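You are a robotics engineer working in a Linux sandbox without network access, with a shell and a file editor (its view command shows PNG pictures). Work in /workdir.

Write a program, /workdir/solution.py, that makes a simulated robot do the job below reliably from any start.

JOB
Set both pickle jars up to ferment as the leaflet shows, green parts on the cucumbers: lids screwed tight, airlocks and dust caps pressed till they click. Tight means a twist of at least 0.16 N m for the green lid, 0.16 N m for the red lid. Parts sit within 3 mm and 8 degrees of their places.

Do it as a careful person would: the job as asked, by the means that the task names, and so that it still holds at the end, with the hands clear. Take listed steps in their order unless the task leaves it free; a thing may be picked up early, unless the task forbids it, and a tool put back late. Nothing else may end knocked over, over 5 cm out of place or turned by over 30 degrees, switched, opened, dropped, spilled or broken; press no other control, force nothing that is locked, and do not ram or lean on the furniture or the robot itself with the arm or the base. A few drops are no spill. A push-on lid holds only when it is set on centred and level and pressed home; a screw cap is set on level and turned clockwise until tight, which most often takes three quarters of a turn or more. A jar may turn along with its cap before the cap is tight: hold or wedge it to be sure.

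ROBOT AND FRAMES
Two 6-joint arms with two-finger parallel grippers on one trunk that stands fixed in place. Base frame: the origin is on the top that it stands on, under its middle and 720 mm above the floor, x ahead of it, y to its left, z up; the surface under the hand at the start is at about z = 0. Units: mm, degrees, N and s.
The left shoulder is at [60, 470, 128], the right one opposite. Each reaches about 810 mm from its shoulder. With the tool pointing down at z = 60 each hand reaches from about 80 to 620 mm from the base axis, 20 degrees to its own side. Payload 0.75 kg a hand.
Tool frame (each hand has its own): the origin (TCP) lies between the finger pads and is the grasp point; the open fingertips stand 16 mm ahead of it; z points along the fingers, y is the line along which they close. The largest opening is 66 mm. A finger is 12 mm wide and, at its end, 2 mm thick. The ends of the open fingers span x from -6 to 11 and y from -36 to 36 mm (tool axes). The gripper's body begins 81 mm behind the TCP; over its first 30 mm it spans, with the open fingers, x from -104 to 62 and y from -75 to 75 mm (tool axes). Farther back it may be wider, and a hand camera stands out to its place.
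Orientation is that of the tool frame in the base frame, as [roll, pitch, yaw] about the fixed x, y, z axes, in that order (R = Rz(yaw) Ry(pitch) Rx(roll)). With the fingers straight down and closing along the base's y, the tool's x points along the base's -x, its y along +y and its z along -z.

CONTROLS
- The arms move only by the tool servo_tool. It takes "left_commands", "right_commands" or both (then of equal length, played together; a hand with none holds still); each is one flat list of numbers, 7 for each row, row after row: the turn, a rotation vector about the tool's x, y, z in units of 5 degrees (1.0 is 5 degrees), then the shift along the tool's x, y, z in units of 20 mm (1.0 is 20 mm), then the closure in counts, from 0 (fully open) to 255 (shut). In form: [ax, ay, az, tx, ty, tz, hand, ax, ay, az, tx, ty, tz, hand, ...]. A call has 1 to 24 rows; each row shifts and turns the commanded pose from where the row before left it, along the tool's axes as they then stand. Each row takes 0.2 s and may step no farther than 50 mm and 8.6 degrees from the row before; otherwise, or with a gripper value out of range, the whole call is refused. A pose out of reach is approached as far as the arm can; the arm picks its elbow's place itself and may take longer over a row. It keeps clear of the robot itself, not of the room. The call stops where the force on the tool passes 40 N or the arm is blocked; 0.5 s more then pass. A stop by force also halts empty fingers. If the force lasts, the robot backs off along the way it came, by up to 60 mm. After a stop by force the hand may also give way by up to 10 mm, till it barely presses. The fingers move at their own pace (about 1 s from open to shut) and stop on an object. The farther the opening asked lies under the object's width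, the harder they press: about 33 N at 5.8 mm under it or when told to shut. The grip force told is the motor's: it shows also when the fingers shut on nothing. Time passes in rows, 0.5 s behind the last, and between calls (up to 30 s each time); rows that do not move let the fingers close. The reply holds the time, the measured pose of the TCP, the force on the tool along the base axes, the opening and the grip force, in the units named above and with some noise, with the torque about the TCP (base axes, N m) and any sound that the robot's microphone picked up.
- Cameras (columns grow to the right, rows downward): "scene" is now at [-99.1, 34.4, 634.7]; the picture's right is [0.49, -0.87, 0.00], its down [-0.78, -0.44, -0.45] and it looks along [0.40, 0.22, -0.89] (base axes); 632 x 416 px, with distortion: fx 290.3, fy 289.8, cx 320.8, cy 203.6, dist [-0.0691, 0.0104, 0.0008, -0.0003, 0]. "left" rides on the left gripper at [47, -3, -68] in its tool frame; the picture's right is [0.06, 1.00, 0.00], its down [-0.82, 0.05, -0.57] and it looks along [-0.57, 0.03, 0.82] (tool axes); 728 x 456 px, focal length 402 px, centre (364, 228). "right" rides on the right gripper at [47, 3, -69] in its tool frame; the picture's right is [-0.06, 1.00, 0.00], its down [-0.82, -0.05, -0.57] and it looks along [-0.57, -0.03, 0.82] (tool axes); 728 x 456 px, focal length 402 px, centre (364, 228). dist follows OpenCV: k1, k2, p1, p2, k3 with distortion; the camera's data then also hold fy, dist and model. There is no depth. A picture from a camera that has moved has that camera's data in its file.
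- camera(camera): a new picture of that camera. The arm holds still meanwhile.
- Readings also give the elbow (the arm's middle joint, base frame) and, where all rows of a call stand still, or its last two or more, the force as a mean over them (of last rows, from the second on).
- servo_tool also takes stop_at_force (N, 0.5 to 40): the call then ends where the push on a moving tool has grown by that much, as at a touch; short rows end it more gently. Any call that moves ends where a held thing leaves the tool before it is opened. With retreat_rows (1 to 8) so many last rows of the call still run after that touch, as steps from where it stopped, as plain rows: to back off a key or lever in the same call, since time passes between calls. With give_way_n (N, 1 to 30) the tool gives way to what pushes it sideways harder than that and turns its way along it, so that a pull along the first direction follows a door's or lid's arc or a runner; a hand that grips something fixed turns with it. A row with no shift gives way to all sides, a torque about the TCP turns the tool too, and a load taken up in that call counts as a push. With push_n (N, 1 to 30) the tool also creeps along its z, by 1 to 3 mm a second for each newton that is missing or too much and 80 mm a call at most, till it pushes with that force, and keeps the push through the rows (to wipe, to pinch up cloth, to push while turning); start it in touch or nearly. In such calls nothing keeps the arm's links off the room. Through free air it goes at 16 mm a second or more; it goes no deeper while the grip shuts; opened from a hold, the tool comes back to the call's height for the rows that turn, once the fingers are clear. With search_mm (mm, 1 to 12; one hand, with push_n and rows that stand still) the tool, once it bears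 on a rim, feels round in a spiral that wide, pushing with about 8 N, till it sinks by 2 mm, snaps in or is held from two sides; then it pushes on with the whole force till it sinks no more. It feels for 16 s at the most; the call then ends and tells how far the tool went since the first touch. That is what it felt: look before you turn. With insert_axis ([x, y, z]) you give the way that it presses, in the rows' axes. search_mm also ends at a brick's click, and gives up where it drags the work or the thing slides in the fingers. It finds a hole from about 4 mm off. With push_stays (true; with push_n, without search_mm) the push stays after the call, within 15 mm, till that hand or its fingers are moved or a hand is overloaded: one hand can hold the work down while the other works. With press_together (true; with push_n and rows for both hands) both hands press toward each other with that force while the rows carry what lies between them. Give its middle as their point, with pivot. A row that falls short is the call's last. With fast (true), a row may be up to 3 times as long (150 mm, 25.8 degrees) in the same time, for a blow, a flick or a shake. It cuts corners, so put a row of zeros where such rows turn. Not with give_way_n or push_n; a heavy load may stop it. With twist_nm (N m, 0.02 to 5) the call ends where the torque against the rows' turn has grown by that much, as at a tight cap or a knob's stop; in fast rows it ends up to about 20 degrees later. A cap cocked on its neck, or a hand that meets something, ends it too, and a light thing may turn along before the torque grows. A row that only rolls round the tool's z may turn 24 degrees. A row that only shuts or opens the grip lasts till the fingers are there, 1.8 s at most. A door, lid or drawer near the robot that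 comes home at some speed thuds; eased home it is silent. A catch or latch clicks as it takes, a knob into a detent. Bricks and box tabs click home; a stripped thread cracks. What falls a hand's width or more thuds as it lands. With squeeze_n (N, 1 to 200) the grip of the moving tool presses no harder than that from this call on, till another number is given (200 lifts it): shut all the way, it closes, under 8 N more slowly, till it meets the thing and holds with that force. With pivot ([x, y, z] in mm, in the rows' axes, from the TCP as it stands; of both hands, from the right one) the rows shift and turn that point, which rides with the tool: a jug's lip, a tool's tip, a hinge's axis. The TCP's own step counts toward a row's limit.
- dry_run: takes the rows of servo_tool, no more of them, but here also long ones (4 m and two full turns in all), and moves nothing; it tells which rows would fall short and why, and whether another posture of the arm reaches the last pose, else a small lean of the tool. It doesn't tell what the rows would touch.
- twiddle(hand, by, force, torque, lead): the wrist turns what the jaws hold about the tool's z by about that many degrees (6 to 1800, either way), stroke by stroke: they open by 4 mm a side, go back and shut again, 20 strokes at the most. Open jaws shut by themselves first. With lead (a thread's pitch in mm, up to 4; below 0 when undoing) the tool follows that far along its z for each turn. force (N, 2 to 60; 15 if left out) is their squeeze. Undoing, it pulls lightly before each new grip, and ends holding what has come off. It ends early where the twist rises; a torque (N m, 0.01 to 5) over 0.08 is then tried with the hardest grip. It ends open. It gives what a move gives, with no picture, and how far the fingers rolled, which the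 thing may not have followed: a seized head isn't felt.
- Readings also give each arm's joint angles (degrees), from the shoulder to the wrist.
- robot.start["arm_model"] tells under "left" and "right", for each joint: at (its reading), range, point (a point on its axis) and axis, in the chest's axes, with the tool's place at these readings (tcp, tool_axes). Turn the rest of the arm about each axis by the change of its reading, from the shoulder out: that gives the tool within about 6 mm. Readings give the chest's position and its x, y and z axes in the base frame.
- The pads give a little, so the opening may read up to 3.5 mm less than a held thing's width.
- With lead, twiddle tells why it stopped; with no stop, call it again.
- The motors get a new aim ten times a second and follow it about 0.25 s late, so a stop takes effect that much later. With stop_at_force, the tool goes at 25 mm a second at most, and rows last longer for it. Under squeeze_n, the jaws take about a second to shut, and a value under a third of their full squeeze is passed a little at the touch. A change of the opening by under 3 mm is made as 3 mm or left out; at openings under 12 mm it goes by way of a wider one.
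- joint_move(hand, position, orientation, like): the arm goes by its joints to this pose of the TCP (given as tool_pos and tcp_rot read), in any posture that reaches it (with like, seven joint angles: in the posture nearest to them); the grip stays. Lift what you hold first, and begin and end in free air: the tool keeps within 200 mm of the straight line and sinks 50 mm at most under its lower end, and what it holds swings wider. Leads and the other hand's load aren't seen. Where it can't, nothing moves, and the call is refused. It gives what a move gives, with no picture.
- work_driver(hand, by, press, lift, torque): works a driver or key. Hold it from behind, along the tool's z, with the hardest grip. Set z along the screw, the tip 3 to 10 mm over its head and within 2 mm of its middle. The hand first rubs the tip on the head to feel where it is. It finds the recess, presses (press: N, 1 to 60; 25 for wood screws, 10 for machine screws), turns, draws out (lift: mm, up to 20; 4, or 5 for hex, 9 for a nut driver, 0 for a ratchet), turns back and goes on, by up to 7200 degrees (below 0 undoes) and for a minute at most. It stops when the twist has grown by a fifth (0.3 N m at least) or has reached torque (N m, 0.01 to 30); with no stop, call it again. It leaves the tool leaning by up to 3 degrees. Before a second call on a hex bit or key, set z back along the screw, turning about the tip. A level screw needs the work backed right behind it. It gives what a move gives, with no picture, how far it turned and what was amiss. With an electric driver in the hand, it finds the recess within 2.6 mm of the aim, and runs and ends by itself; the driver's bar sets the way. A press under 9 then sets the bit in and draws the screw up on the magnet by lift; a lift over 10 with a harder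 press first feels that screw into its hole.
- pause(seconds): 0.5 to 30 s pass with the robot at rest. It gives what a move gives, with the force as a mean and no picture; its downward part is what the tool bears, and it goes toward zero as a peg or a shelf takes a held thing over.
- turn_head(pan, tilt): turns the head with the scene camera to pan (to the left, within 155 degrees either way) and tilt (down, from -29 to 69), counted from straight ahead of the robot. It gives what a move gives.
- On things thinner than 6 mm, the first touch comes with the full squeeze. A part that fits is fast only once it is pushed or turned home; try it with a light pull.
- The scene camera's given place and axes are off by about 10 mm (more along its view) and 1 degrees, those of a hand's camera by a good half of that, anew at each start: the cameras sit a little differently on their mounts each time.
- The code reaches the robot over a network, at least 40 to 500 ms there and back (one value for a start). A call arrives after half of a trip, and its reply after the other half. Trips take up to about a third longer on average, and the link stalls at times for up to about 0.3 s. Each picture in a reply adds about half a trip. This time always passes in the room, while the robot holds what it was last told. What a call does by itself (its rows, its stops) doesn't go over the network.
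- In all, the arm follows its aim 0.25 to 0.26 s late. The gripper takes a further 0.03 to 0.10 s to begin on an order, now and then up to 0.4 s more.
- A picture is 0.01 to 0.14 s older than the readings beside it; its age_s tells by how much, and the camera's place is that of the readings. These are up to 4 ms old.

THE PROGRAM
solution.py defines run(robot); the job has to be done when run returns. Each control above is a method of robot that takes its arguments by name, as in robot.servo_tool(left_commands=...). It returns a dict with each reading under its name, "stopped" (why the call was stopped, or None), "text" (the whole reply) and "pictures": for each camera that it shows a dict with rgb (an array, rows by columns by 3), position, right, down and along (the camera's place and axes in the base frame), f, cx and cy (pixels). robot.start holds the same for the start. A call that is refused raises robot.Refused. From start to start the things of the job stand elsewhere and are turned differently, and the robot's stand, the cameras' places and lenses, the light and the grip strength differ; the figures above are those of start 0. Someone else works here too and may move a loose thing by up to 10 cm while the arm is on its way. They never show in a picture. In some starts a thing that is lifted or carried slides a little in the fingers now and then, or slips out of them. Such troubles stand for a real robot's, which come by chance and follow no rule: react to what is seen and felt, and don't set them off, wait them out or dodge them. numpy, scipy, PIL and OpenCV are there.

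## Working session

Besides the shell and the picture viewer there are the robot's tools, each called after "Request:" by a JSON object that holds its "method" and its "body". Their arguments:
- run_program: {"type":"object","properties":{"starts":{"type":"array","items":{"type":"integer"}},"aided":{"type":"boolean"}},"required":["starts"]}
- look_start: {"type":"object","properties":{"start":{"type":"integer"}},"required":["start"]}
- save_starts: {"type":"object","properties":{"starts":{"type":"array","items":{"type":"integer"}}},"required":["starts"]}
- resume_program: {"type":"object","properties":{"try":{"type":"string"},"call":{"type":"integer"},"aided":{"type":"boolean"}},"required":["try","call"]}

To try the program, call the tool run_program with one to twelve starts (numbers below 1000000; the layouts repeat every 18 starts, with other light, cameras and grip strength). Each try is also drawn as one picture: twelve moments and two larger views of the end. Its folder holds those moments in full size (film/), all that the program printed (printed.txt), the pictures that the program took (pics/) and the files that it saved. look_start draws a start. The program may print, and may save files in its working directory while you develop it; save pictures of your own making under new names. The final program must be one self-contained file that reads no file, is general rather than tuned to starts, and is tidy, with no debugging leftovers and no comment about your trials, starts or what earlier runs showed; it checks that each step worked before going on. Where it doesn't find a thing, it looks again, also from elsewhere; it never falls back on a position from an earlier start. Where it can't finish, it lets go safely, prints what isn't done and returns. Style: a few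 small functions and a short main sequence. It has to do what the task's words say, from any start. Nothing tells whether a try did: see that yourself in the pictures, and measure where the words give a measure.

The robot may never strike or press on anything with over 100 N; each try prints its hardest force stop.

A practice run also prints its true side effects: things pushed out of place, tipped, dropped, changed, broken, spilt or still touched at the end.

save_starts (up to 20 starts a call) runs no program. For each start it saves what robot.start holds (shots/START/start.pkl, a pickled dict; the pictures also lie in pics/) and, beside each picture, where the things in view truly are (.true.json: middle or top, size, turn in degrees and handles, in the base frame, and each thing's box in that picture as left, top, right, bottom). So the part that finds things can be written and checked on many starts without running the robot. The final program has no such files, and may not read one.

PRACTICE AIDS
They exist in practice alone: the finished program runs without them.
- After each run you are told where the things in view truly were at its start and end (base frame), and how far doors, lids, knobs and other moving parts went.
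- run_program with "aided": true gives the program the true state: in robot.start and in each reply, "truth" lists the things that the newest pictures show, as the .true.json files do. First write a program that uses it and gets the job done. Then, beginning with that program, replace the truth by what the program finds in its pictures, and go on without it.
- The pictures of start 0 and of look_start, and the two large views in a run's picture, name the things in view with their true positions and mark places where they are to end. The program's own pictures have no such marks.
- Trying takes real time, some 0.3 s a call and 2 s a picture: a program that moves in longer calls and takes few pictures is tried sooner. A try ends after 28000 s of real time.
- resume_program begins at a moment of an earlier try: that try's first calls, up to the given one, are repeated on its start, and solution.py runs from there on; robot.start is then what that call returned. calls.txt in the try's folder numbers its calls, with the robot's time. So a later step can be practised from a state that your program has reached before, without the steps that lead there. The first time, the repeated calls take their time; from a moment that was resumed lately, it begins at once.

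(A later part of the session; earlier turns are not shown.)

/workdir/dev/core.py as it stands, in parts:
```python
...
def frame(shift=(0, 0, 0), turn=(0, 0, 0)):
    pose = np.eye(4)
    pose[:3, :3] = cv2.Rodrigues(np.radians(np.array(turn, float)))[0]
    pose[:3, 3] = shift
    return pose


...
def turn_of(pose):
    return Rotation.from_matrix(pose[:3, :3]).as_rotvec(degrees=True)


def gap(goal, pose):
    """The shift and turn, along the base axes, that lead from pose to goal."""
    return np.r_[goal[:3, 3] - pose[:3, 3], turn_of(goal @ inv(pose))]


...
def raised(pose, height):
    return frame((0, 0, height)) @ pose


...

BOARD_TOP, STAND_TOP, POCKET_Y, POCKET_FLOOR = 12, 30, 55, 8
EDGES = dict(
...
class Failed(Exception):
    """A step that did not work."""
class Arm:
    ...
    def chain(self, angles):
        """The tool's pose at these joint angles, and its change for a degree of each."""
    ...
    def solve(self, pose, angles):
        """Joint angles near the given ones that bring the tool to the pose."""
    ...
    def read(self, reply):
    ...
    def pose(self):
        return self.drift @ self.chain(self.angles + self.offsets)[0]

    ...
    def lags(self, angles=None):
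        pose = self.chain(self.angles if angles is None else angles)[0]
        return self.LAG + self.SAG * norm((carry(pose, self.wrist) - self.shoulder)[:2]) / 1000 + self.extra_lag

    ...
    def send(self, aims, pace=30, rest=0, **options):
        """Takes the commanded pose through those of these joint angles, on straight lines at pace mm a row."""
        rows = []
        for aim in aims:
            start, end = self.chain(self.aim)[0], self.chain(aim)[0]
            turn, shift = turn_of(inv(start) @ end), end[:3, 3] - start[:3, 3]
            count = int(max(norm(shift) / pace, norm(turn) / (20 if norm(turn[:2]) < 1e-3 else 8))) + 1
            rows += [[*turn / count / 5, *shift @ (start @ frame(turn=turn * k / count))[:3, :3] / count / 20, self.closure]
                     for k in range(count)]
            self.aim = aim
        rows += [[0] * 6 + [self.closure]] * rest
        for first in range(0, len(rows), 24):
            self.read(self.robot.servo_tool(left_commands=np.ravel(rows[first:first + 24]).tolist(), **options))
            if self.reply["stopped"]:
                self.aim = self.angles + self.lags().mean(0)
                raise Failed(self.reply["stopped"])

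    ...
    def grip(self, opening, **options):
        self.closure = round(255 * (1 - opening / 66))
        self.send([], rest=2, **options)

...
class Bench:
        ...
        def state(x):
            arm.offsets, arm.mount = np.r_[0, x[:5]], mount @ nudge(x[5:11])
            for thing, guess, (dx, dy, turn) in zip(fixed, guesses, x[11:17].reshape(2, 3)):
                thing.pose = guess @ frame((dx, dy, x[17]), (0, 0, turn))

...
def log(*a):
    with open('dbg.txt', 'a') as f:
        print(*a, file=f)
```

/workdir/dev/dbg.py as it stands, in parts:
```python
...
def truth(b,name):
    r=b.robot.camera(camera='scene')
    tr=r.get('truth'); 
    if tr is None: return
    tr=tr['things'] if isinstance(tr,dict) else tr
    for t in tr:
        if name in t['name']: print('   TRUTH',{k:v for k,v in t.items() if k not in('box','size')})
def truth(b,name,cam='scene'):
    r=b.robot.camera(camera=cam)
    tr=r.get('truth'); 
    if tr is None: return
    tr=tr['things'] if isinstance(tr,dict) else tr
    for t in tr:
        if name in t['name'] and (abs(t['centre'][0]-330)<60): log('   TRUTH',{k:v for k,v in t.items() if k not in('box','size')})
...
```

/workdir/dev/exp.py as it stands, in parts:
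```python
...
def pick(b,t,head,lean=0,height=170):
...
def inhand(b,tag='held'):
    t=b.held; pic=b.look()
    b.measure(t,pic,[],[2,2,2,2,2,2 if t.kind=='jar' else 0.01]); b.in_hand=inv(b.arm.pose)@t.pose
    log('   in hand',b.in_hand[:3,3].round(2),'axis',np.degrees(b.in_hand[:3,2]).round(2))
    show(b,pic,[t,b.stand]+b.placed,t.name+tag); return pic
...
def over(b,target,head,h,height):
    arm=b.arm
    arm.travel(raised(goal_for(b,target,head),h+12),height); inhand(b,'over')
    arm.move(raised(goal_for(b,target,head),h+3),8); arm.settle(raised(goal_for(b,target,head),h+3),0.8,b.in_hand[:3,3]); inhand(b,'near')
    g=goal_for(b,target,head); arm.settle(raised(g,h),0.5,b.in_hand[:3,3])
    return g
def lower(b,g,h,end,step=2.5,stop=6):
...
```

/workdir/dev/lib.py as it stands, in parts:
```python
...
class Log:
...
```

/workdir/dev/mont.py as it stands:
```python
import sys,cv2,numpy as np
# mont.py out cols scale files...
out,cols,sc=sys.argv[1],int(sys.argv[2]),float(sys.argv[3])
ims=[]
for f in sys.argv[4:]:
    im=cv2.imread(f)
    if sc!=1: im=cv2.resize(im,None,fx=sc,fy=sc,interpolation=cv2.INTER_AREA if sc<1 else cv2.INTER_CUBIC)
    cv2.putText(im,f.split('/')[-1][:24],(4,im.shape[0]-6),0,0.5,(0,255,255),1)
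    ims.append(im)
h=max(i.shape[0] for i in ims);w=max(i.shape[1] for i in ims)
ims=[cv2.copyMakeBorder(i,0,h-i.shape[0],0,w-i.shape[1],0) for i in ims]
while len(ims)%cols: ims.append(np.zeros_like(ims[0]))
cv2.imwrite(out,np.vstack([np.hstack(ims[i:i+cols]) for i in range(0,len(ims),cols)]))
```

View /workdir/start0/pics/000_scene.png

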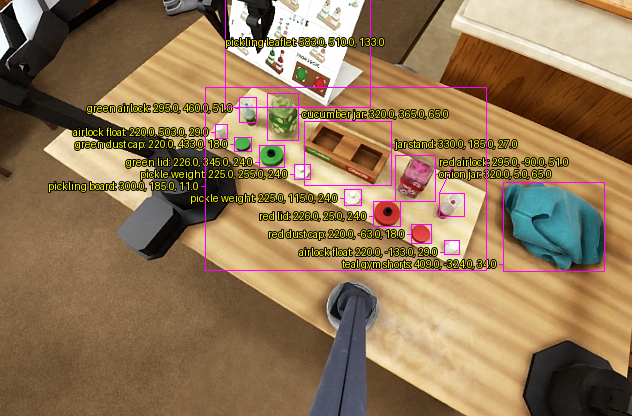

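```bash
cd /workdir; python3 -c "
import pickle,sys
sys.path.insert(0,'dev')
from exp import *
b,P=pickle.load(open('runs/009_start1/state.pkl','rb'))
print(b.arm.limits,b.arm.angles,b.arm.offsets)
for k,p in P.items(): print(k,p.pose[:3,3],turn_of(p.pose))
print(b.arm.reply['text'])
print(b.arm.reply.keys())
"
sed -i 's/BOARD_TOP, STAND_TOP, POCKET_Y, POCKET_FLOOR = 12, 30, 55, 8/BOARD_TOP, STAND_TOP, POCKET_Y, POCKET_FLOOR = 12, 30, 55, 10/' dev/core.py
ls shots/0/pics; ls runs/009_start1/film
```

```text
[[-175.  175.]
 [-104.   70.]
 [   2.  178.]
 [-175.  175.]
 [-105.  126.]
 [-175.  175.]] [52.54 15.44 73.55 -3.13 91.74  8.51] [ 0.   -0.09  0.22  3.45 -0.77 -1.33]
('jar', 'green') [327.9  233.33  21.97] [ 0.08  0.16 -0.78]
('jar', 'red') [325.54 121.89  21.9 ] [-0.05  0.17 -1.68]
('weight', 'green') [327.32 233.2  102.14] [ -0.31  -0.01 103.99]
('weight', 'red') [324.96 123.03 102.83] [ -0.07   0.07 103.69]
('lid', 'green') [225.   340.77  11.75] [ 0.    0.   -1.17]
('lid', 'red') [218.47  20.84  11.75] [ 0.    0.   -1.17]
('airlock', 'green') [296.33 454.34  12.75] [ 0.    0.   -1.17]
('airlock', 'red') [285.11 -95.55  12.75] [ 0.    0.   -1.17]
('float', 'green') [222.22 498.86  11.75] [ 0.    0.   -1.17]
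('float', 'red') [ 209.24 -137.01   11.75] [ 0.    0.   -1.17]
('cap', 'green') [220.8  428.88  11.75] [ 0.    0.   -1.17]
('cap', 'red') [210.67 -67.02  11.75] [ 0.    0.   -1.17]
time_s: 192.4
left_tool_pos: [333.2, 131.4, 207.2]
left_tcp_rot: [176.8, -0.2, 136.1]
left_ft_force: [0.1, -0.4, -2.0]
left_ft_torque: [-0.05, -0.02, -0.04]
left_width: 65.9
left_grip_force: 0.0
left_joint angles: [52.6, 15.5, 0.0, 73.5, -3.1, 91.7, 8.5]
left_elbow: [143.9, 360.8, 401.0]
right_tool_pos: [395.4, -469.9, 203.5]
right_tcp_rot: [-179.9, -0.6, 180.0]
right_ft_force: [0.2, -0.6, -0.7]
right_ft_torque: [0.02, -0.02, 0.0]
right_width: 65.9
right_grip_force: 0.1
right_joint angles: [0.1, -3.9, 0.0, 99.3, -0.1, 85.3, 0.1]
right_elbow: [99.1, -470.0, 431.0]
left joints allow a turn about the tool's z of: [180.0, -160.0]
chest position: [0.1, -0.1, 127.9]
chest axes: [[1.0, 0.0, 0.0], [0.0, 1.0, 0.0], [0.0, 0.0, 1.0]]
head pan, tilt: [25.7, 59.2]
dict_keys(['stopped', 'text', 'time_s', 'left_tool_pos', 'left_tcp_rot', 'left_ft_force', 'left_ft_torque', 'left_width', 'left_grip_force', 'left_joint angles', 'left_elbow', 'right_tool_pos', 'right_tcp_rot', 'right_ft_force', 'right_ft_torque', 'right_width', 'right_grip_force', 'right_joint angles', 'right_elbow', "left joints allow a turn about the tool's z of", 'chest position', 'chest axes', 'head pan, tilt', 'truth', 'pictures'])
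000_left.json
000_left.png
000_left.true.json
000_right.json
000_right.png
000_right.true.json
000_scene.json
000_scene.png
000_scene.true.json
00_0s.png
01_22s.png
02_33s.png
03_51s.png
04_62s.png
05_79s.png
06_91s.png
07_109s.png
08_125s.png
09_151s.png
10_169s.png
11_192s.png
```

View /workdir/runs/009_start1/film.png

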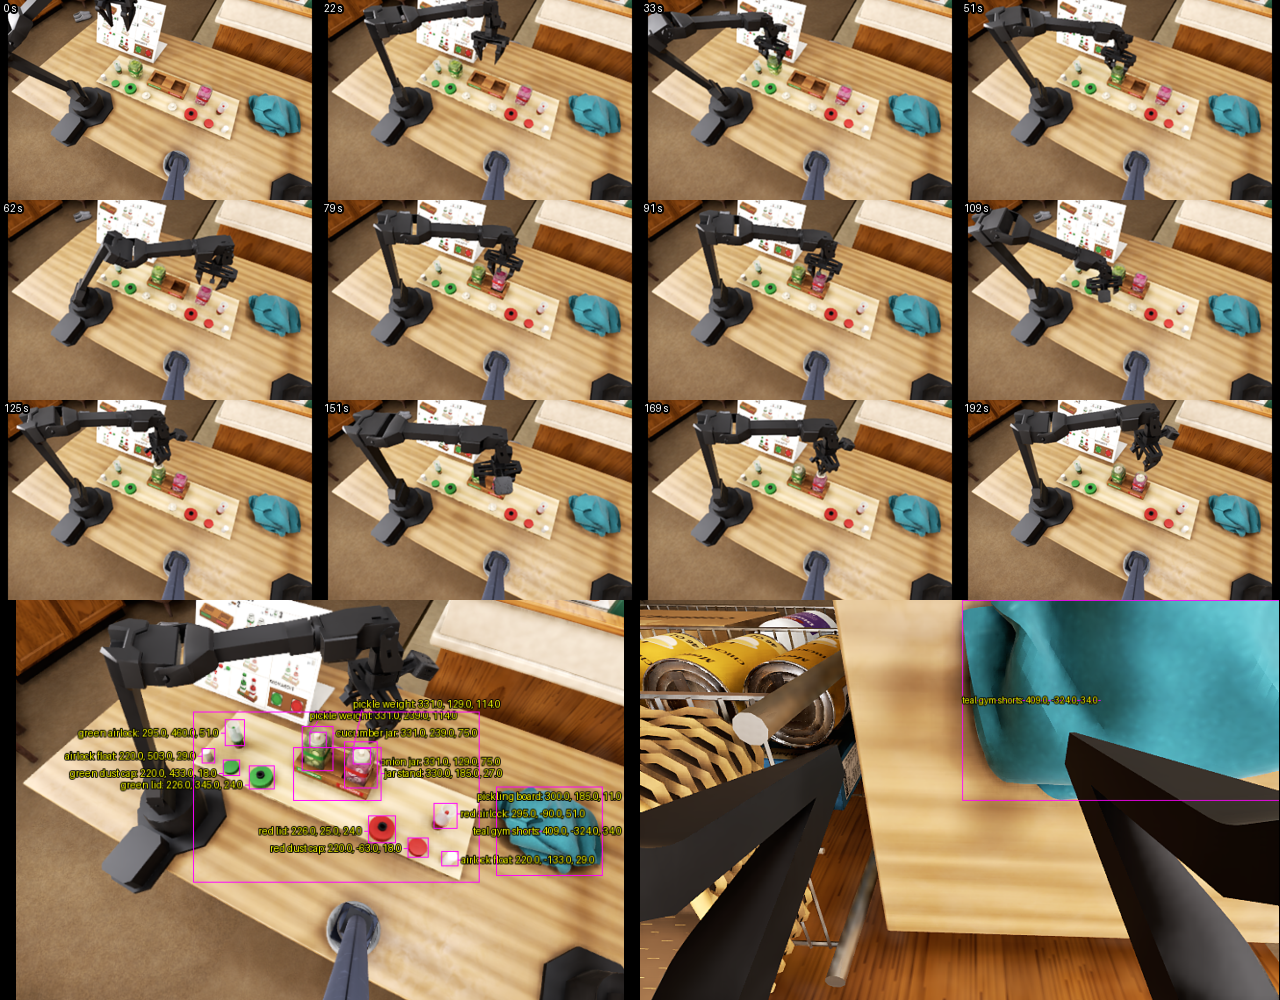

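```bash
cd /workdir; cat >> dev/exp.py <<'E'
def resume(robot,path):
    b,P=pickle.load(open(path,'rb')); b.robot=b.arm.robot=robot
    return b,P
def save(b,P):
    r=b.robot; b.robot=b.arm.robot=None; pickle.dump((b,P),open('state.pkl','wb')); b.robot=b.arm.robot=r
def roll(b,deg,dz=0,**kw):
    arm=b.arm
    p=arm.chain(arm.aim+[0,0,0,0,0,-deg])[0]
    arm.send([arm.solve(raised(p,dz),arm.aim+[0,0,0,0,0,-deg])],**kw)
E
cat > solution.py <<'E'
import sys; sys.path.insert(0,'/workdir/dev')
from exp import *
from lib import Log
def run(robot):
    robot=Log(robot)
    try: main(robot)
    finally: robot.save()
def main(robot):
    b,P=resume(robot,'/workdir/runs/009_start1/state.pkl'); arm=b.arm
    t=P['lid','green']; pick(b,t,90,height=190)
    g=over(b,P['jar','green'].pose@frame((0,0,90)),110,25,190)
    h,f0=lower(b,g,25,-6,step=2,stop=5)
    inhand(b,'down')
    log(arm.angles,arm.torque)
    for k in range(28):
        roll(b,10,-0.08,rest=2)
        log(k,arm.angles[5].round(1),(arm.aim-arm.angles)[5].round(2),'T',arm.torque,'F',(arm.force-f0).round(1),gap(arm.pose,g)[:3].round(1),arm.opening)
        if arm.torque[2]>0.3 or arm.torque[2]<-0.3: break
    inhand(b,'turned')
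    truth(b,'lid','left')
    save(b,P)
E
```

```text
(no output)
```

Request:
{"method": "resume_program", "body": {"try": "009_start1", "call": 155, "aided": true}}

```text
start 1: the program ran to its end; ended at 265 s after 56 calls; force stops 0; side effects: pj lid green is still touched; picture: runs/010_start1/film.png
truly, at the start (base frame, mm): cucumber jar middle [320.0, 365.0, 65.0], turned -90.0 degrees; pickle weight middle [225.0, 255.0, 24.0], turned -90.0 degrees; airlock float middle [220.0, 503.0, 29.0], turned -90.0 degrees; onion jar middle [320.0, 5.0, 65.0], turned -90.0 degrees; pickle weight middle [225.0, 115.0, 24.0], turned -90.0 degrees; airlock float middle [220.0, -133.0, 29.0], turned -90.0 degrees; green lid middle [226.0, 345.0, 24.0], turned -90.0 degrees; green airlock middle [295.0, 460.0, 51.0], turned -90.0 degrees; green dust cap middle [220.0, 433.0, 18.0], turned -90.0 degrees; red lid middle [226.0, 25.0, 24.0], turned -90.0 degrees; red airlock middle [295.0, -90.0, 51.0], turned -90.0 degrees; red dust cap middle [220.0, -63.0, 18.0], turned -90.0 degrees; teal gym shorts middle [409.0, -324.0, 34.0], its own corners (two of the hem, then the upper outer ends) [[363.0, -314.0, 1.0], [372.0, -443.0, 1.0], [476.0, -442.0, 5.0], [502.0, -294.0, 2.0]], the middle of its top edge [429.0, -400.0, 1.0], 18% lying open; jar stand middle [330.0, 185.0, 27.0], turned -90.0 degrees; pickling board middle [300.0, 185.0, 11.0], turned -90.0 degrees; pickling leaflet middle [543.0, 540.0, 133.0], turned -91.0 degrees
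truly, at the end (base frame, mm): cucumber jar middle [330.0, 240.0, 75.0], turned -92.0 degrees; pickle weight middle [328.0, 241.0, 114.0], turned 13.0 degrees; airlock float middle [220.0, 503.0, 29.0], turned -90.0 degrees; onion jar middle [331.0, 129.0, 75.0], turned -90.0 degrees; pickle weight middle [330.0, 129.0, 114.0], turned 18.0 degrees; airlock float middle [220.0, -133.0, 29.0], turned -90.0 degrees; green lid middle [330.0, 240.0, 134.0], turned 10.0 degrees; green airlock middle [295.0, 460.0, 51.0], turned -90.0 degrees; green dust cap middle [220.0, 433.0, 18.0], turned -90.0 degrees; red lid middle [226.0, 25.0, 24.0], turned -90.0 degrees; red airlock middle [295.0, -90.0, 51.0], turned -90.0 degrees; red dust cap middle [220.0, -63.0, 18.0], turned -90.0 degrees; jar stand middle [330.0, 185.0, 27.0], turned -90.0 degrees; pickling board middle [300.0, 185.0, 11.0], turned -90.0 degrees; teal gym shorts middle [409.0, -324.0, 34.0], its own corners (two of the hem, then the upper outer ends) [[363.0, -314.0, 1.0], [372.0, -443.0, 1.0], [476.0, -442.0, 5.0], [502.0, -294.0, 2.0]], the middle of its top edge [429.0, -400.0, 1.0], 18% lying open; pickling leaflet middle [543.0, 540.0, 133.0], turned -91.0 degrees
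```

```bash
cd /workdir; cut -c1-200 runs/010_start1/dbg.txt; python3 dev/mont.py /tmp/m.jpg 3 0.6 runs/010_start1/ov*.jpg
```

```text
PICK green lid
   look [-0.01  0.77 -0.19 -0.03 -0.   -0.02] [0. 1.]
   measure green lid [-0.33 -1.4  -0.09 -0.    0.   -0.  ] 0.94
   settle 1 [ 0.76  0.01  1.13 -0.18 -0.5   0.07] [[0.03, -0.07, 0.03, 0.0, -0.04, -0.1], [0.06, -0.22, 0.28, -0.01, 0.02, -0.06]]
   settle 2 [-0.33  0.02  0.18  0.19  0.09 -0.1 ] [[0.1, -0.14, 0.23, 0.01, 0.13, 0.04], [0.14, -0.28, 0.17, -0.08, 0.16, -0.11]]
  gripped 57.9 26.6 [ 2.08 -1.06 -0.05] [ 0.82  0.01  0.09  0.08  0.07 -0.3 ]
  lifted 57.9 [ 0.6  0.8 -2.8]
   look [-0.    0.76 -0.18 -0.02  0.   -0.02] [0. 1.]
   measure green lid [-0.87  0.07 -0.01  0.3   0.18 -0.  ] 0.7
   in hand [-0.1   0.07 18.42] axis [  0.38  -0.26 -57.29]
   look [-0.24  0.41 -0.11 -0.02  0.03  0.09] [0.32 1.  ]
   measure green lid [ 0.38 -0.5   0.86 -1.04 -0.86  0.  ] 0.78
   in hand [ 0.51 -0.13 17.56] axis [ -0.9    0.2  -57.29]
   settle 0 [ 0.68  0.39 -0.5   0.27  0.09  0.05] [[0.17, -0.1, 0.15, -0.07, 0.22, 0.03], [0.14, 0.14, -0.06, -0.07, 0.13, -0.2]]
   look [-0.15  0.37 -0.19 -0.03  0.06  0.08] [0.32 1.  ]
   measure green lid [-0.31 -0.   -0.13 -0.18  0.63 -0.  ] 0.79
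   in hand [ 0.41  0.16 17.7 ] axis [ -0.85  -0.46 -57.29]
   settle 4 [ 0.52 -0.39  1.08 -0.14 -0.36  0.02] [[0.03, -0.01, 0.15, 0.0, 0.07, 0.05], [-0.01, -0.08, 0.11, -0.15, 0.01, -0.19]]
  lower from 25 [-1.31  0.95 -0.61]
    h 23 at [ 0.4  0.1 23.3  0.2  0.1 -0. ] F [ 4.3 -3.4  1.2] 57.9
    h 21 at [ 0.1  0.1 21.7  0.  -0.1  0. ] F [ 4.6 -3.4  1.3] 57.9
    h 19 at [-1.1  0.1 16.7  0.2  0.2  0.1] F [ 1.  -0.2  1.9] 57.9
    h 17 at [-0.1  0.2 16.6 -0.1  0.1  0.1] F [ 3.7 -3.3 -0.1] 57.9
    h 15 at [ 0.4 -0.4 15.5 -0.2 -0.2  0.1] F [ 1.8 -1.   8.4] 57.9
   look [-0.23  0.55  0.21 -0.02  0.07  0.07] [0.28 1.  ]
   measure green lid [ 0.03  0.15 -0.25 -0.51 -0.31 -0.  ] 0.73
   in hand [ 0.29  0.08 17.95] axis [ -1.44  -0.35 -57.28]
[ 41.83   2.32 103.09  -4.34  75.57 153.5 ] [-0.16  0.24 -0.02]
0 144.3 -0.92 T [-0.1   0.21  0.07] F [ 3.1 -3.6  8.6] [-0.3 -2.7 15.2] 57.9
1 134.0 -0.64 T [0.04 0.06 0.01] F [ 1.2 -2.4  6.6] [-1.  -3.2 15.1] 57.9
2 124.0 -0.65 T [ 0.05  0.02 -0.01] F [ 2.  -1.4  1.6] [-0.9 -1.5 13.3] 57.9
3 113.7 -0.33 T [-0.07 -0.06  0.03] F [ 1.4 -1.1  0.8] [-1.  -1.  13.1] 57.9
4 103.9 -0.54 T [-0.05 -0.08  0.06] F [ 0.8 -1.   0.5] [-1.  -0.9 13. ] 57.9
5 94.0 -0.62 T [-0.05 -0.07 -0.04] F [ 0.9 -0.4  1.1] [-1.1 -0.9 12.8] 57.9
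6 83.8 -0.37 T [0.06 0.01 0.02] F [ 1.4 -1.8  1.5] [-1.4 -0.9 12.5] 57.9
7 73.9 -0.48 T [-0.1  -0.04  0.02] F [ 0.9 -1.1  1. ] [-1.6 -1.3 12.3] 57.9
8 64.1 -0.75 T [-0.11 -0.07  0.03] F [ 0.3 -0.3  0.1] [-1.9 -1.  12.2] 57.9
9 54.0 -0.57 T [-0.04  0.02  0.01] F [ 1.  -1.   1.1] [-1.5 -1.2 11.9] 57.9
10 44.0 -0.56 T [-0.12 -0.02  0.  ] F [ 0.6 -0.3  0.3] [-1.8 -0.9 11.8] 57.9
11 33.8 -0.44 T [ 0.03 -0.04 -0.01] F [ 1.9 -2.1  1.5] [-1.5 -0.8 11.9] 57.9
12 23.8 -0.43 T [-0.07 -0.05  0.01] F [ 1.4 -1.1  0.8] [-1.7 -0.5 11.8] 57.9
13 13.5 -0.11 T [ 0.01 -0.04 -0.04] F [ 1.8 -1.7  1.5] [-1.6 -0.6 11.6] 57.9
14 3.6 -0.17 T [ 0.    0.01 -0.01] F [ 1.4 -1.9  0.8] [-1.7 -0.5 11.5] 57.9
15 -6.1 -0.51 T [-0.03 -0.03  0.03] F [ 1.2 -1.   0.7] [-1.5 -0.2 11.6] 57.9
16 -16.2 -0.38 T [0.   0.07 0.04] F [ 2.1 -1.8  1.4] [-1.6 -0.5 11.6] 57.9
17 -26.2 -0.4 T [ 0.   -0.01 -0.02] F [ 1.9 -1.8  0.9] [-1.4 -0.5 11.4] 57.9
18 -36.2 -0.36 T [ 0.   -0.01  0.01] F [ 2.3 -2.1  0.8] [-1.6 -0.4 11.3] 57.9
19 -46.3 -0.27 T [-0.03 -0.04  0.01] F [ 1.8 -1.6  0.3] [-1.5 -0.6 11.2] 57.9
20 -56.0 -0.6 T [0.05 0.04 0.02] F [ 2.1 -1.9  1. ] [-1.5 -0.4 11.1] 57.9
21 -66.1 -0.48 T [0.06 0.01 0.04] F [ 1.4 -1.2  1.3] [-1.5 -0.5 11.1] 57.9
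22 -75.9 -0.65 T [0.12 0.07 0.01] F [ 1.2 -0.9  1.4] [-1.6 -0.4 10.7] 57.9
23 -86.0 -0.59 T [0.07 0.07 0.01] F [ 1.6 -1.1  1.3] [-1.5 -0.6 10.6] 57.9
24 -96.1 -0.52 T [0.04 0.01 0.01] F [ 2.6 -2.2  0.9] [-1.8 -0.3 10.5] 57.9
25 -106.3 -0.32 T [ 0.   -0.07 -0.03] F [ 0.9 -1.2 -0.1] [-1.8 -0.5 10.6] 57.9
26 -116.3 -0.24 T [ 0.   -0.06 -0.03] F [ 0.6 -0.5  0.3] [-1.8 -0.5 10.6] 57.9
27 -126.3 -0.28 T [-0.01 -0.01  0.01] F [ 2.8 -2.3  1.1] [-1.7 -0.5 10.5] 57.9
   look [ 0.12 -0.15 -0.35 -0.01 -0.07 -0.04] [0.84 0.64]
   measure green lid [-0.08  0.07 -0.01  0.13  0.33  0.01] 0.69
   in hand [ 0.22 -0.   17.96] axis [ -1.13  -0.16 -57.28]
   TRUTH {'name': 'green lid', 'centre': [330.0, 240.0, 134.0], 'yaw': 10.0, 'tilt': 1, 'foot_top_z': [122.0, 146.0]}
```

View /tmp/m.jpg

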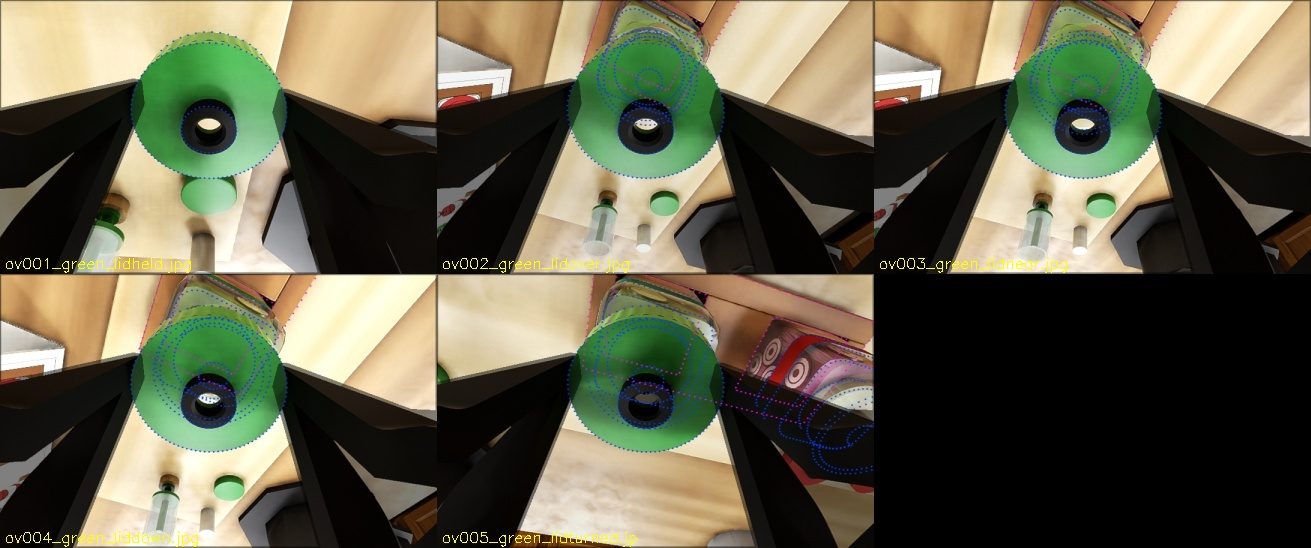

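```bash
cd /workdir; tail -2 runs/010_start1/calls.txt; cat > solution.py <<'E'
import sys; sys.path.insert(0,'/workdir/dev')
from exp import *
from lib import Log
def run(robot):
    robot=Log(robot)
    try: main(robot)
    finally: robot.save()
def main(robot):
    b,P=resume(robot,'/workdir/runs/010_start1/state.pkl'); arm=b.arm
    g=raised(arm.pose,-10.5)
    h,f0=lower(b,g,10.5,-6,step=1.5,stop=5)
    inhand(b,'down')
    truth(b,'lid','left')
    g0=arm.pose
    arm.grip(66); roll(b,-290,0,rest=2); log(gap(arm.pose,g0))
    arm.grip(0); log(gap(arm.pose,g0))
    log(arm.angles,arm.torque)
    for k in range(32):
        roll(b,10,-0.08,rest=2)
        log(k,arm.angles[5].round(1),(arm.aim-arm.angles)[5].round(2),'T',arm.torque,'F',(arm.force-f0).round(1),gap(arm.pose,g)[:3].round(1),arm.opening)
        if arm.torque[2]>0.3 or arm.torque[2]<-0.3: break
    inhand(b,'turned')
    truth(b,'lid','left')
    save(b,P)
E
```

```text
210 264.2 s camera
211 264.4 s camera
```

Request:
{"method": "resume_program", "body": {"try": "010_start1", "call": 211, "aided": true}}

```text
start 1: the program ran to its end; ended at 302 s after 43 calls; force stops 0; side effects: pj lid green is still touched; picture: runs/011_start1/film.png
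truly, at the start (base frame, mm): cucumber jar middle [320.0, 365.0, 65.0], turned -90.0 degrees; pickle weight middle [225.0, 255.0, 24.0], turned -90.0 degrees; airlock float middle [220.0, 503.0, 29.0], turned -90.0 degrees; onion jar middle [320.0, 5.0, 65.0], turned -90.0 degrees; pickle weight middle [225.0, 115.0, 24.0], turned -90.0 degrees; airlock float middle [220.0, -133.0, 29.0], turned -90.0 degrees; green lid middle [226.0, 345.0, 24.0], turned -90.0 degrees; green airlock middle [295.0, 460.0, 51.0], turned -90.0 degrees; green dust cap middle [220.0, 433.0, 18.0], turned -90.0 degrees; red lid middle [226.0, 25.0, 24.0], turned -90.0 degrees; red airlock middle [295.0, -90.0, 51.0], turned -90.0 degrees; red dust cap middle [220.0, -63.0, 18.0], turned -90.0 degrees; teal gym shorts middle [409.0, -324.0, 34.0], its own corners (two of the hem, then the upper outer ends) [[363.0, -314.0, 1.0], [372.0, -443.0, 1.0], [476.0, -442.0, 5.0], [502.0, -294.0, 2.0]], the middle of its top edge [429.0, -400.0, 1.0], 18% lying open; jar stand middle [330.0, 185.0, 27.0], turned -90.0 degrees; pickling board middle [300.0, 185.0, 11.0], turned -90.0 degrees; pickling leaflet middle [543.0, 540.0, 133.0], turned -91.0 degrees
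truly, at the end (base frame, mm): cucumber jar middle [324.0, 234.0, 79.0], turned -90.0 degrees; pickle weight middle [318.0, 232.0, 117.0], turned 14.0 degrees; airlock float middle [220.0, 503.0, 29.0], turned -90.0 degrees; onion jar middle [330.0, 128.0, 74.0], turned -90.0 degrees; pickle weight middle [329.0, 128.0, 113.0], turned 18.0 degrees; airlock float middle [220.0, -133.0, 29.0], turned -90.0 degrees; green lid middle [318.0, 228.0, 134.0], turned -4.0 degrees; green airlock middle [295.0, 460.0, 51.0], turned -90.0 degrees; green dust cap middle [220.0, 433.0, 18.0], turned -90.0 degrees; red lid middle [226.0, 25.0, 24.0], turned -90.0 degrees; red airlock middle [295.0, -90.0, 51.0], turned -90.0 degrees; red dust cap middle [220.0, -63.0, 18.0], turned -90.0 degrees; jar stand middle [329.0, 184.0, 27.0], turned -90.0 degrees; pickling board middle [300.0, 185.0, 11.0], turned -90.0 degrees; teal gym shorts middle [409.0, -324.0, 34.0], its own corners (two of the hem, then the upper outer ends) [[363.0, -314.0, 1.0], [372.0, -443.0, 1.0], [476.0, -442.0, 5.0], [502.0, -294.0, 2.0]], the middle of its top edge [429.0, -400.0, 1.0], 18% lying open; pickling leaflet middle [543.0, 540.0, 133.0], turned -91.0 degrees
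```

```bash
cd /workdir; cut -c1-200 runs/011_start1/dbg.txt; python3 dev/mont.py /tmp/m.jpg 2 0.8 runs/011_start1/ov*.jpg
```

```text
  lower from 10.5 [ 0.45 -1.15  0.23]
    h 9.0 at [-0.3 -0.3  9.  -0.1  0.   0.1] F [ 0.3 -0.8  0.7] 57.4
    h 7.5 at [-0.3 -0.6  7.8  0.  -0.1  0. ] F [-1.2  0.6  0.8] 57.4
    h 6.0 at [-0.1 -0.5  7.7 -0.2  0.1  0. ] F [-1.7  1.6  5.7] 57.4
   look [ 0.01 -0.25 -0.34 -0.01 -0.09 -0.05] [0.82 0.64]
   measure green lid [ 0.24 -0.2   0.17 -0.39  0.1  -0.  ] 0.74
   in hand [ 0.42  0.23 17.79] axis [ -0.97  -0.53 -57.29]
   TRUTH {'name': 'green lid', 'centre': [330.0, 240.0, 131.0], 'yaw': 5.0, 'tilt': 1, 'foot_top_z': [119.0, 143.0]}
      TEXT ['left hand out of reach, approached as far as the arm can: row 7 (row 7: joint 6 at its end (1 is at the shoulder); short by 1.0 mm and 5.0 degrees)'] ['stopped', 'text', 'left hand out of
[ -0.04   0.28  -1.34   0.08   1.12 -48.6 ]
[ -0.69   0.01  -1.38   0.28   1.06 -49.  ]
[  42.2     2.92  104.19   -4.79   74.51 -175.05] [0.05 0.08 0.04]
      TEXT ['left hand out of reach, approached as far as the arm can: row 1 (row 1: joint 6 at its end (1 is at the shoulder); short by 1.0 mm and 5.0 degrees)'] ['stopped', 'text', 'left hand out of
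0 -175.0 328.59 T [0.07 0.09 0.  ] F [0.4 1.  5.6] [-0.1 -0.1  6.2] 57.9
      TEXT ['left hand out of reach, approached as far as the arm can: row 1 (row 1: joint 6 at its end (1 is at the shoulder); short by 1.0 mm and 5.0 degrees)'] ['stopped', 'text', 'left hand out of
1 -175.1 318.66 T [-0.23  0.15  0.01] F [-0.6  2.8  6.2] [-0.4 -0.6  6.3] 57.9
      TEXT ['left hand out of reach, approached as far as the arm can: row 1 (row 1: joint 6 at its end (1 is at the shoulder); short by 1.0 mm and 5.0 degrees)'] ['stopped', 'text', 'left hand out of
2 -175.2 308.7 T [-0.28  0.13 -0.02] F [0.  3.2 6.9] [-0.7 -1.   6.5] 57.9
      TEXT ['left hand out of reach, approached as far as the arm can: row 1 (row 1: joint 6 at its end (1 is at the shoulder); short by 1.0 mm and 5.0 degrees)'] ['stopped', 'text', 'left hand out of
3 -175.1 298.63 T [-0.23  0.15 -0.02] F [0.2 2.2 6.6] [-1.1 -1.7  6.8] 57.9
      TEXT ['left hand out of reach, approached as far as the arm can: row 1 (row 1: joint 6 at its end (1 is at the shoulder); short by 1.0 mm and 5.0 degrees)'] ['stopped', 'text', 'left hand out of
4 -175.2 288.76 T [-0.21  0.18  0.07] F [0.1 3.4 8.3] [-1.3 -2.1  6.9] 57.9
      TEXT ['left hand out of reach, approached as far as the arm can: row 1 (row 1: joint 6 at its end (1 is at the shoulder); short by 1.0 mm and 5.0 degrees)'] ['stopped', 'text', 'left hand out of
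5 -175.2 278.75 T [-0.14  0.24  0.06] F [1.2 2.4 8.6] [-2.  -3.   7.3] 57.9
      TEXT ['left hand out of reach, approached as far as the arm can: row 1 (row 1: joint 6 at its end (1 is at the shoulder); short by 1.0 mm and 5.0 degrees)'] ['stopped', 'text', 'left hand out of
6 -175.2 268.8 T [-0.2   0.17  0.01] F [0.4 3.  8.3] [-2.2 -3.4  7.4] 57.9
      TEXT ['left hand out of reach, approached as far as the arm can: row 1 (row 1: joint 6 at its end (1 is at the shoulder); short by 1.0 mm and 5.0 degrees)'] ['stopped', 'text', 'left hand out of
7 -174.9 258.41 T [-0.18  0.24  0.06] F [ 1.4  1.6 10.2] [-2.9 -4.1  7.3] 57.9
      TEXT ['left hand out of reach, approached as far as the arm can: row 1 (row 1: joint 6 at its end (1 is at the shoulder); short by 1.0 mm and 5.0 degrees)'] ['stopped', 'text', 'left hand out of
8 -175.2 248.77 T [-0.14  0.25  0.08] F [ 2.  1. 10.] [-3.  -4.3  7.3] 57.9
      TEXT ['left hand out of reach, approached as far as the arm can: row 1 (row 1: joint 6 at its end (1 is at the shoulder); short by 1.0 mm and 5.0 degrees)'] ['stopped', 'text', 'left hand out of
9 -175.2 238.75 T [-0.16  0.22  0.08] F [ 2.2  2.8 10.1] [-3.2 -4.6  7.4] 57.9
      TEXT ['left hand out of reach, approached as far as the arm can: row 1 (row 1: joint 6 at its end (1 is at the shoulder); short by 1.0 mm and 5.0 degrees)'] ['stopped', 'text', 'left hand out of
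10 -175.2 228.78 T [-0.07  0.28  0.07] F [ 1.8  2.  11.1] [-3.7 -4.9  7.6] 57.9
      TEXT ['left hand out of reach, approached as far as the arm can: row 1 (row 1: joint 6 at its end (1 is at the shoulder); short by 1.0 mm and 5.0 degrees)'] ['stopped', 'text', 'left hand out of
11 -175.2 218.77 T [-0.04  0.24  0.06] F [ 3.6  1.8 10.8] [-3.8 -5.3  7.7] 57.9
      TEXT ['left hand out of reach, approached as far as the arm can: row 1 (row 1: joint 6 at its end (1 is at the shoulder); short by 1.0 mm and 5.0 degrees)'] ['stopped', 'text', 'left hand out of
12 -175.2 208.71 T [-0.26  0.13  0.02] F [ 2.4  3.  10.1] [-4.2 -6.1  7.7] 57.9
      TEXT ['left hand out of reach, approached as far as the arm can: row 1 (row 1: joint 6 at its end (1 is at the shoulder); short by 1.0 mm and 5.0 degrees)'] ['stopped', 'text', 'left hand out of
13 -175.1 198.61 T [-0.07  0.29  0.06] F [ 4.   1.  12.1] [-4.5 -6.7  7.8] 57.9
      TEXT ['left hand out of reach, approached as far as the arm can: row 1 (row 1: joint 6 at its end (1 is at the shoulder); short by 1.0 mm and 5.0 degrees)'] ['stopped', 'text', 'left hand out of
14 -174.9 188.5 T [-0.22  0.09  0.06] F [ 2.6  2.  11.2] [-4.8 -6.9  7.8] 57.9
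      TEXT ['left hand out of reach, approached as far as the arm can: row 1 (row 1: joint 6 at its end (1 is at the shoulder); short by 1.0 mm and 5.0 degrees)'] ['stopped', 'text', 'left hand out of
15 -175.3 178.83 T [-0.22  0.08  0.07] F [ 2.8  3.4 11.8] [-5.2 -7.1  8. ] 57.9
      TEXT ['left hand out of reach, approached as far as the arm can: row 1 (row 1: joint 6 at its end (1 is at the shoulder); short by 1.0 mm and 5.0 degrees)'] ['stopped', 'text', 'left hand out of
16 -175.3 168.83 T [-0.09  0.21  0.08] F [ 5.   2.4 12.8] [-5.8 -8.   8.2] 57.9
      TEXT ['left hand out of reach, approached as far as the arm can: row 1 (row 1: joint 6 at its end (1 is at the shoulder); short by 1.0 mm and 5.0 degrees)'] ['stopped', 'text', 'left hand out of
17 -175.2 158.77 T [-0.15  0.15  0.05] F [ 3.6  2.3 13.2] [-6.2 -8.3  8.3] 57.9
      TEXT ['left hand out of reach, approached as far as the arm can: row 1 (row 1: joint 6 at its end (1 is at the shoulder); short by 1.0 mm and 5.0 degrees)'] ['stopped', 'text', 'left hand out of
18 -175.0 148.59 T [-0.1   0.15  0.05] F [ 5.8  2.2 13. ] [-6.8 -9.   8.4] 57.9
      TEXT ['left hand out of reach, approached as far as the arm can: row 1 (row 1: joint 6 at its end (1 is at the shoulder); short by 1.0 mm and 5.0 degrees)'] ['stopped', 'text', 'left hand out of
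19 -175.0 138.58 T [-0.06  0.05  0.09] F [ 4.8  2.2 13.5] [-7.6 -9.2  8.6] 57.9
      TEXT ['left hand out of reach, approached as far as the arm can: row 1 (row 1: joint 6 at its end (1 is at the shoulder); short by 1.0 mm and 5.0 degrees)'] ['stopped', 'text', 'left hand out of
20 -175.0 128.54 T [-0.06  0.04  0.07] F [ 4.6  2.4 13.4] [-7.9 -9.4  8.7] 57.9
      TEXT ['left hand out of reach, approached as far as the arm can: row 1 (row 1: joint 6 at its end (1 is at the shoulder); short by 1.0 mm and 5.0 degrees)'] ['stopped', 'text', 'left hand out of
21 -175.0 118.59 T [-0.17 -0.03  0.06] F [ 3.2  4.2 12.7] [ -8.4 -10.    8.9] 57.9
      TEXT ['left hand out of reach, approached as far as the arm can: row 1 (row 1: joint 6 at its end (1 is at the shoulder); short by 1.0 mm and 5.0 degrees)'] ['stopped', 'text', 'left hand out of
22 -175.1 108.67 T [ 0.03 -0.02  0.09] F [ 4.4  3.4 15.1] [ -8.6 -10.    8.9] 57.9
      TEXT ['left hand out of reach, approached as far as the arm can: row 1 (row 1: joint 6 at its end (1 is at the shoulder); short by 1.0 mm and 5.0 degrees)'] ['stopped', 'text', 'left hand out of
23 -175.0 98.55 T [-0.16 -0.03  0.03] F [ 3.6  4.4 14.5] [ -9.6 -10.7   9.1] 57.9
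      TEXT ['left hand out of reach, approached as far as the arm can: row 1 (row 1: joint 6 at its end (1 is at the shoulder); short by 1.0 mm and 5.0 degrees)'] ['stopped', 'text', 'left hand out of
24 -174.9 88.5 T [0.06 0.08 0.04] F [ 4.2  3.4 15.4] [ -9.8 -10.9   9. ] 57.9
      TEXT ['left hand out of reach, approached as far as the arm can: row 1 (row 1: joint 6 at its end (1 is at the shoulder); short by 1.0 mm and 5.0 degrees)'] ['stopped', 'text', 'left hand out of
25 -175.2 78.78 T [-0.08 -0.05  0.04] F [ 4.   4.8 14.8] [-10.1 -11.2   9.1] 57.9
      TEXT ['left hand out of reach, approached as far as the arm can: row 1 (row 1: joint 6 at its end (1 is at the shoulder); short by 1.0 mm and 5.0 degrees)'] ['stopped', 'text', 'left hand out of
26 -175.3 68.83 T [-0.05 -0.03  0.07] F [ 4.   5.4 15.2] [-10.5 -11.6   9.2] 57.9
      TEXT ['left hand out of reach, approached as far as the arm can: row 1 (row 1: joint 6 at its end (1 is at the shoulder); short by 1.0 mm and 5.0 degrees)'] ['stopped', 'text', 'left hand out of
27 -175.2 58.8 T [-0.04 -0.04  0.02] F [ 4.   4.8 16.9] [-10.9 -12.    9.5] 57.9
      TEXT ['left hand out of reach, approached as far as the arm can: row 1 (row 1: joint 6 at its end (1 is at the shoulder); short by 1.0 mm and 5.0 degrees)'] ['stopped', 'text', 'left hand out of
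28 -175.1 48.65 T [0.02 0.02 0.06] F [ 5.2  5.  17.5] [-11.4 -12.5   9.6] 57.9
      TEXT ['left hand out of reach, approached as far as the arm can: row 1 (row 1: joint 6 at its end (1 is at the shoulder); short by 1.0 mm and 5.0 degrees)'] ['stopped', 'text', 'left hand out of
29 -175.0 38.53 T [ 0.06 -0.07  0.05] F [ 5.   2.6 16.6] [-12.  -13.1   9.5] 57.9
      TEXT ['left hand out of reach, approached as far as the arm can: row 1 (row 1: joint 6 at its end (1 is at the shoulder); short by 2.0 mm and 5.0 degrees)'] ['stopped', 'text', 'left hand out of
30 -175.0 28.61 T [0.11 0.03 0.07] F [ 5.8  4.  17.4] [-12.4 -13.2   9.7] 57.9
      TEXT ['left hand out of reach, approached as far as the arm can: row 1 (row 1: joint 6 at its end (1 is at the shoulder); short by 1.0 mm and 5.0 degrees)'] ['stopped', 'text', 'left hand out of
31 -175.2 18.75 T [ 0.14 -0.09  0.09] F [ 6.   4.2 19.1] [-12.7 -13.3   9.8] 57.9
   look [-0.02 -0.09  0.18 -0.08  0.02  0.02] [0.64 0.97]
   measure green lid [-0.24  0.19  1.56 -0.06 -0.07 -0.01] 0.77
   in hand [ 0.12  0.05 16.23] axis [ -1.06  -0.52 -57.28]
   TRUTH {'name': 'green lid', 'centre': [318.0, 228.0, 134.0], 'yaw': -4.0, 'tilt': 9, 'foot_top_z': [117.0, 152.0]}
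```

View /tmp/m.jpg

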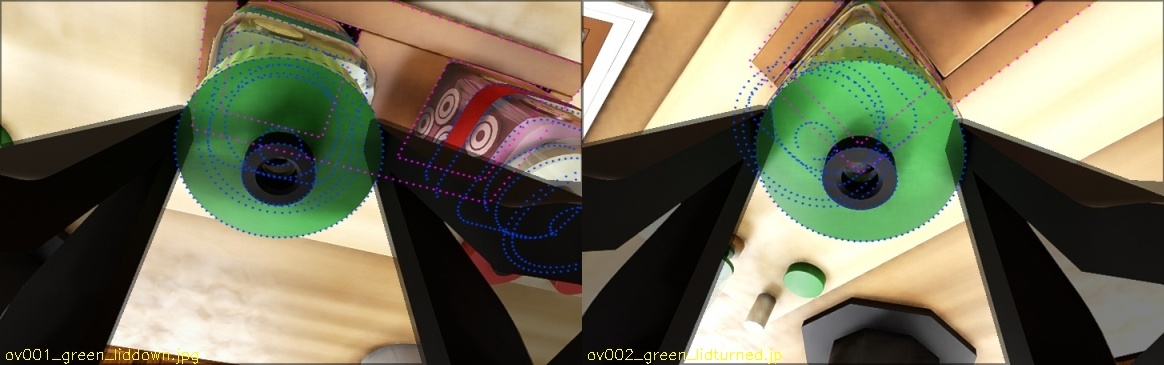

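```bash
cd /workdir; python3 - <<'E'
s=open('dev/exp.py').read()
i=s.index('def roll(')
s=s[:i]+'''def roll(b,deg,dz=0,**kw):
    arm=b.arm; n=int(abs(deg)/120)+1; aims=[]
    for k in range(1,n+1):
        a=arm.aim+[0,0,0,0,0,-deg*k/n]
        aims.append(arm.solve(raised(arm.chain(a)[0],dz*k/n),a))
    arm.send(aims,**kw)
'''
open('dev/exp.py','w').write(s)
s=open('dev/core.py').read()
s=s.replace('''            if self.reply["stopped"]:
                self.aim = self.angles + self.lags().mean(0)
                raise Failed(self.reply["stopped"])''','''            if self.reply["stopped"] or "out of reach" in self.reply["text"]:
                self.aim = self.angles + self.lags().mean(0)
                raise Failed(self.reply["stopped"] or "a pose is out of reach")''')
open('dev/core.py','w').write(s)
E
cat > solution.py <<'E'
import sys; sys.path.insert(0,'/workdir/dev')
from exp import *
from lib import Log
def run(robot):
    robot=Log(robot)
    try: main(robot)
    finally: robot.save()
def main(robot):
    b,P=resume(robot,'/workdir/runs/010_start1/state.pkl'); arm=b.arm
    g=raised(arm.pose,-10.5)
    h,f0=lower(b,g,10.5,-6,step=1.5,stop=4)
    for n in range(2):
        g0=arm.pose
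        arm.grip(66); roll(b,arm.angles[5]-165,0,rest=2); log(gap(arm.pose,g0))
        arm.grip(0); log(gap(arm.pose,g0))
        log(arm.angles,arm.torque)
        for k in range(32):
            roll(b,10,-0.08,rest=2)
            log(k,arm.angles[5].round(1),(arm.aim-arm.angles)[5].round(2),'T',arm.torque,'F',(arm.force-f0).round(1),gap(arm.pose,g)[:3].round(1),arm.opening)
            if abs(arm.torque[2])>0.3: break
        inhand(b,'turned')
        truth(b,'lid','left')
        if abs(arm.torque[2])>0.3: break
    save(b,P)
E
```

```text
(no output)
```

Request:
{"method": "resume_program", "body": {"try": "010_start1", "call": 211, "aided": true}}

```text
start 1: the program ran to its end; ended at 361 s after 62 calls; force stops 0; side effects: pj lid green is still touched; picture: runs/012_start1/film.png
truly, at the start (base frame, mm): cucumber jar middle [320.0, 365.0, 65.0], turned -90.0 degrees; pickle weight middle [225.0, 255.0, 24.0], turned -90.0 degrees; airlock float middle [220.0, 503.0, 29.0], turned -90.0 degrees; onion jar middle [320.0, 5.0, 65.0], turned -90.0 degrees; pickle weight middle [225.0, 115.0, 24.0], turned -90.0 degrees; airlock float middle [220.0, -133.0, 29.0], turned -90.0 degrees; green lid middle [226.0, 345.0, 24.0], turned -90.0 degrees; green airlock middle [295.0, 460.0, 51.0], turned -90.0 degrees; green dust cap middle [220.0, 433.0, 18.0], turned -90.0 degrees; red lid middle [226.0, 25.0, 24.0], turned -90.0 degrees; red airlock middle [295.0, -90.0, 51.0], turned -90.0 degrees; red dust cap middle [220.0, -63.0, 18.0], turned -90.0 degrees; teal gym shorts middle [409.0, -324.0, 34.0], its own corners (two of the hem, then the upper outer ends) [[363.0, -314.0, 1.0], [372.0, -443.0, 1.0], [476.0, -442.0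, 5.0], [502.0, -294.0, 2.0]], the middle of its top edge [429.0, -400.0, 1.0], 18% lying open; jar stand middle [330.0, 185.0, 27.0], turned -90.0 degrees; pickling board middle [300.0, 185.0, 11.0], turned -90.0 degrees; pickling leaflet middle [543.0, 540.0, 133.0], turned -91.0 degrees
truly, at the end (base frame, mm): cucumber jar middle [332.0, 241.0, 76.0], turned -95.0 degrees; pickle weight middle [331.0, 243.0, 115.0], turned 9.0 degrees; airlock float middle [220.0, 503.0, 29.0], turned -90.0 degrees; onion jar middle [329.0, 131.0, 75.0], turned -92.0 degrees; pickle weight middle [329.0, 131.0, 114.0], turned 16.0 degrees; airlock float middle [220.0, -133.0, 29.0], turned -90.0 degrees; green lid middle [332.0, 240.0, 128.0], turned -88.0 degrees; green airlock middle [295.0, 460.0, 51.0], turned -90.0 degrees; green dust cap middle [220.0, 433.0, 18.0], turned -90.0 degrees; red lid middle [226.0, 25.0, 24.0], turned -90.0 degrees; red airlock middle [295.0, -90.0, 51.0], turned -90.0 degrees; red dust cap middle [220.0, -63.0, 18.0], turned -90.0 degrees; jar stand middle [330.0, 187.0, 27.0], turned -92.0 degrees; pickling board middle [300.0, 185.0, 11.0], turned -90.0 degrees; teal gym shorts middle [409.0, -324.0, 34.0], its own corners (two of the hem, then the upper outer ends) [[363.0, -314.0, 1.0], [372.0, -443.0, 1.0], [476.0, -442.0, 5.0], [502.0, -294.0, 2.0]], the middle of its top edge [429.0, -400.0, 1.0], 18% lying open; pickling leaflet middle [543.0, 540.0, 133.0], turned -91.0 degrees
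```

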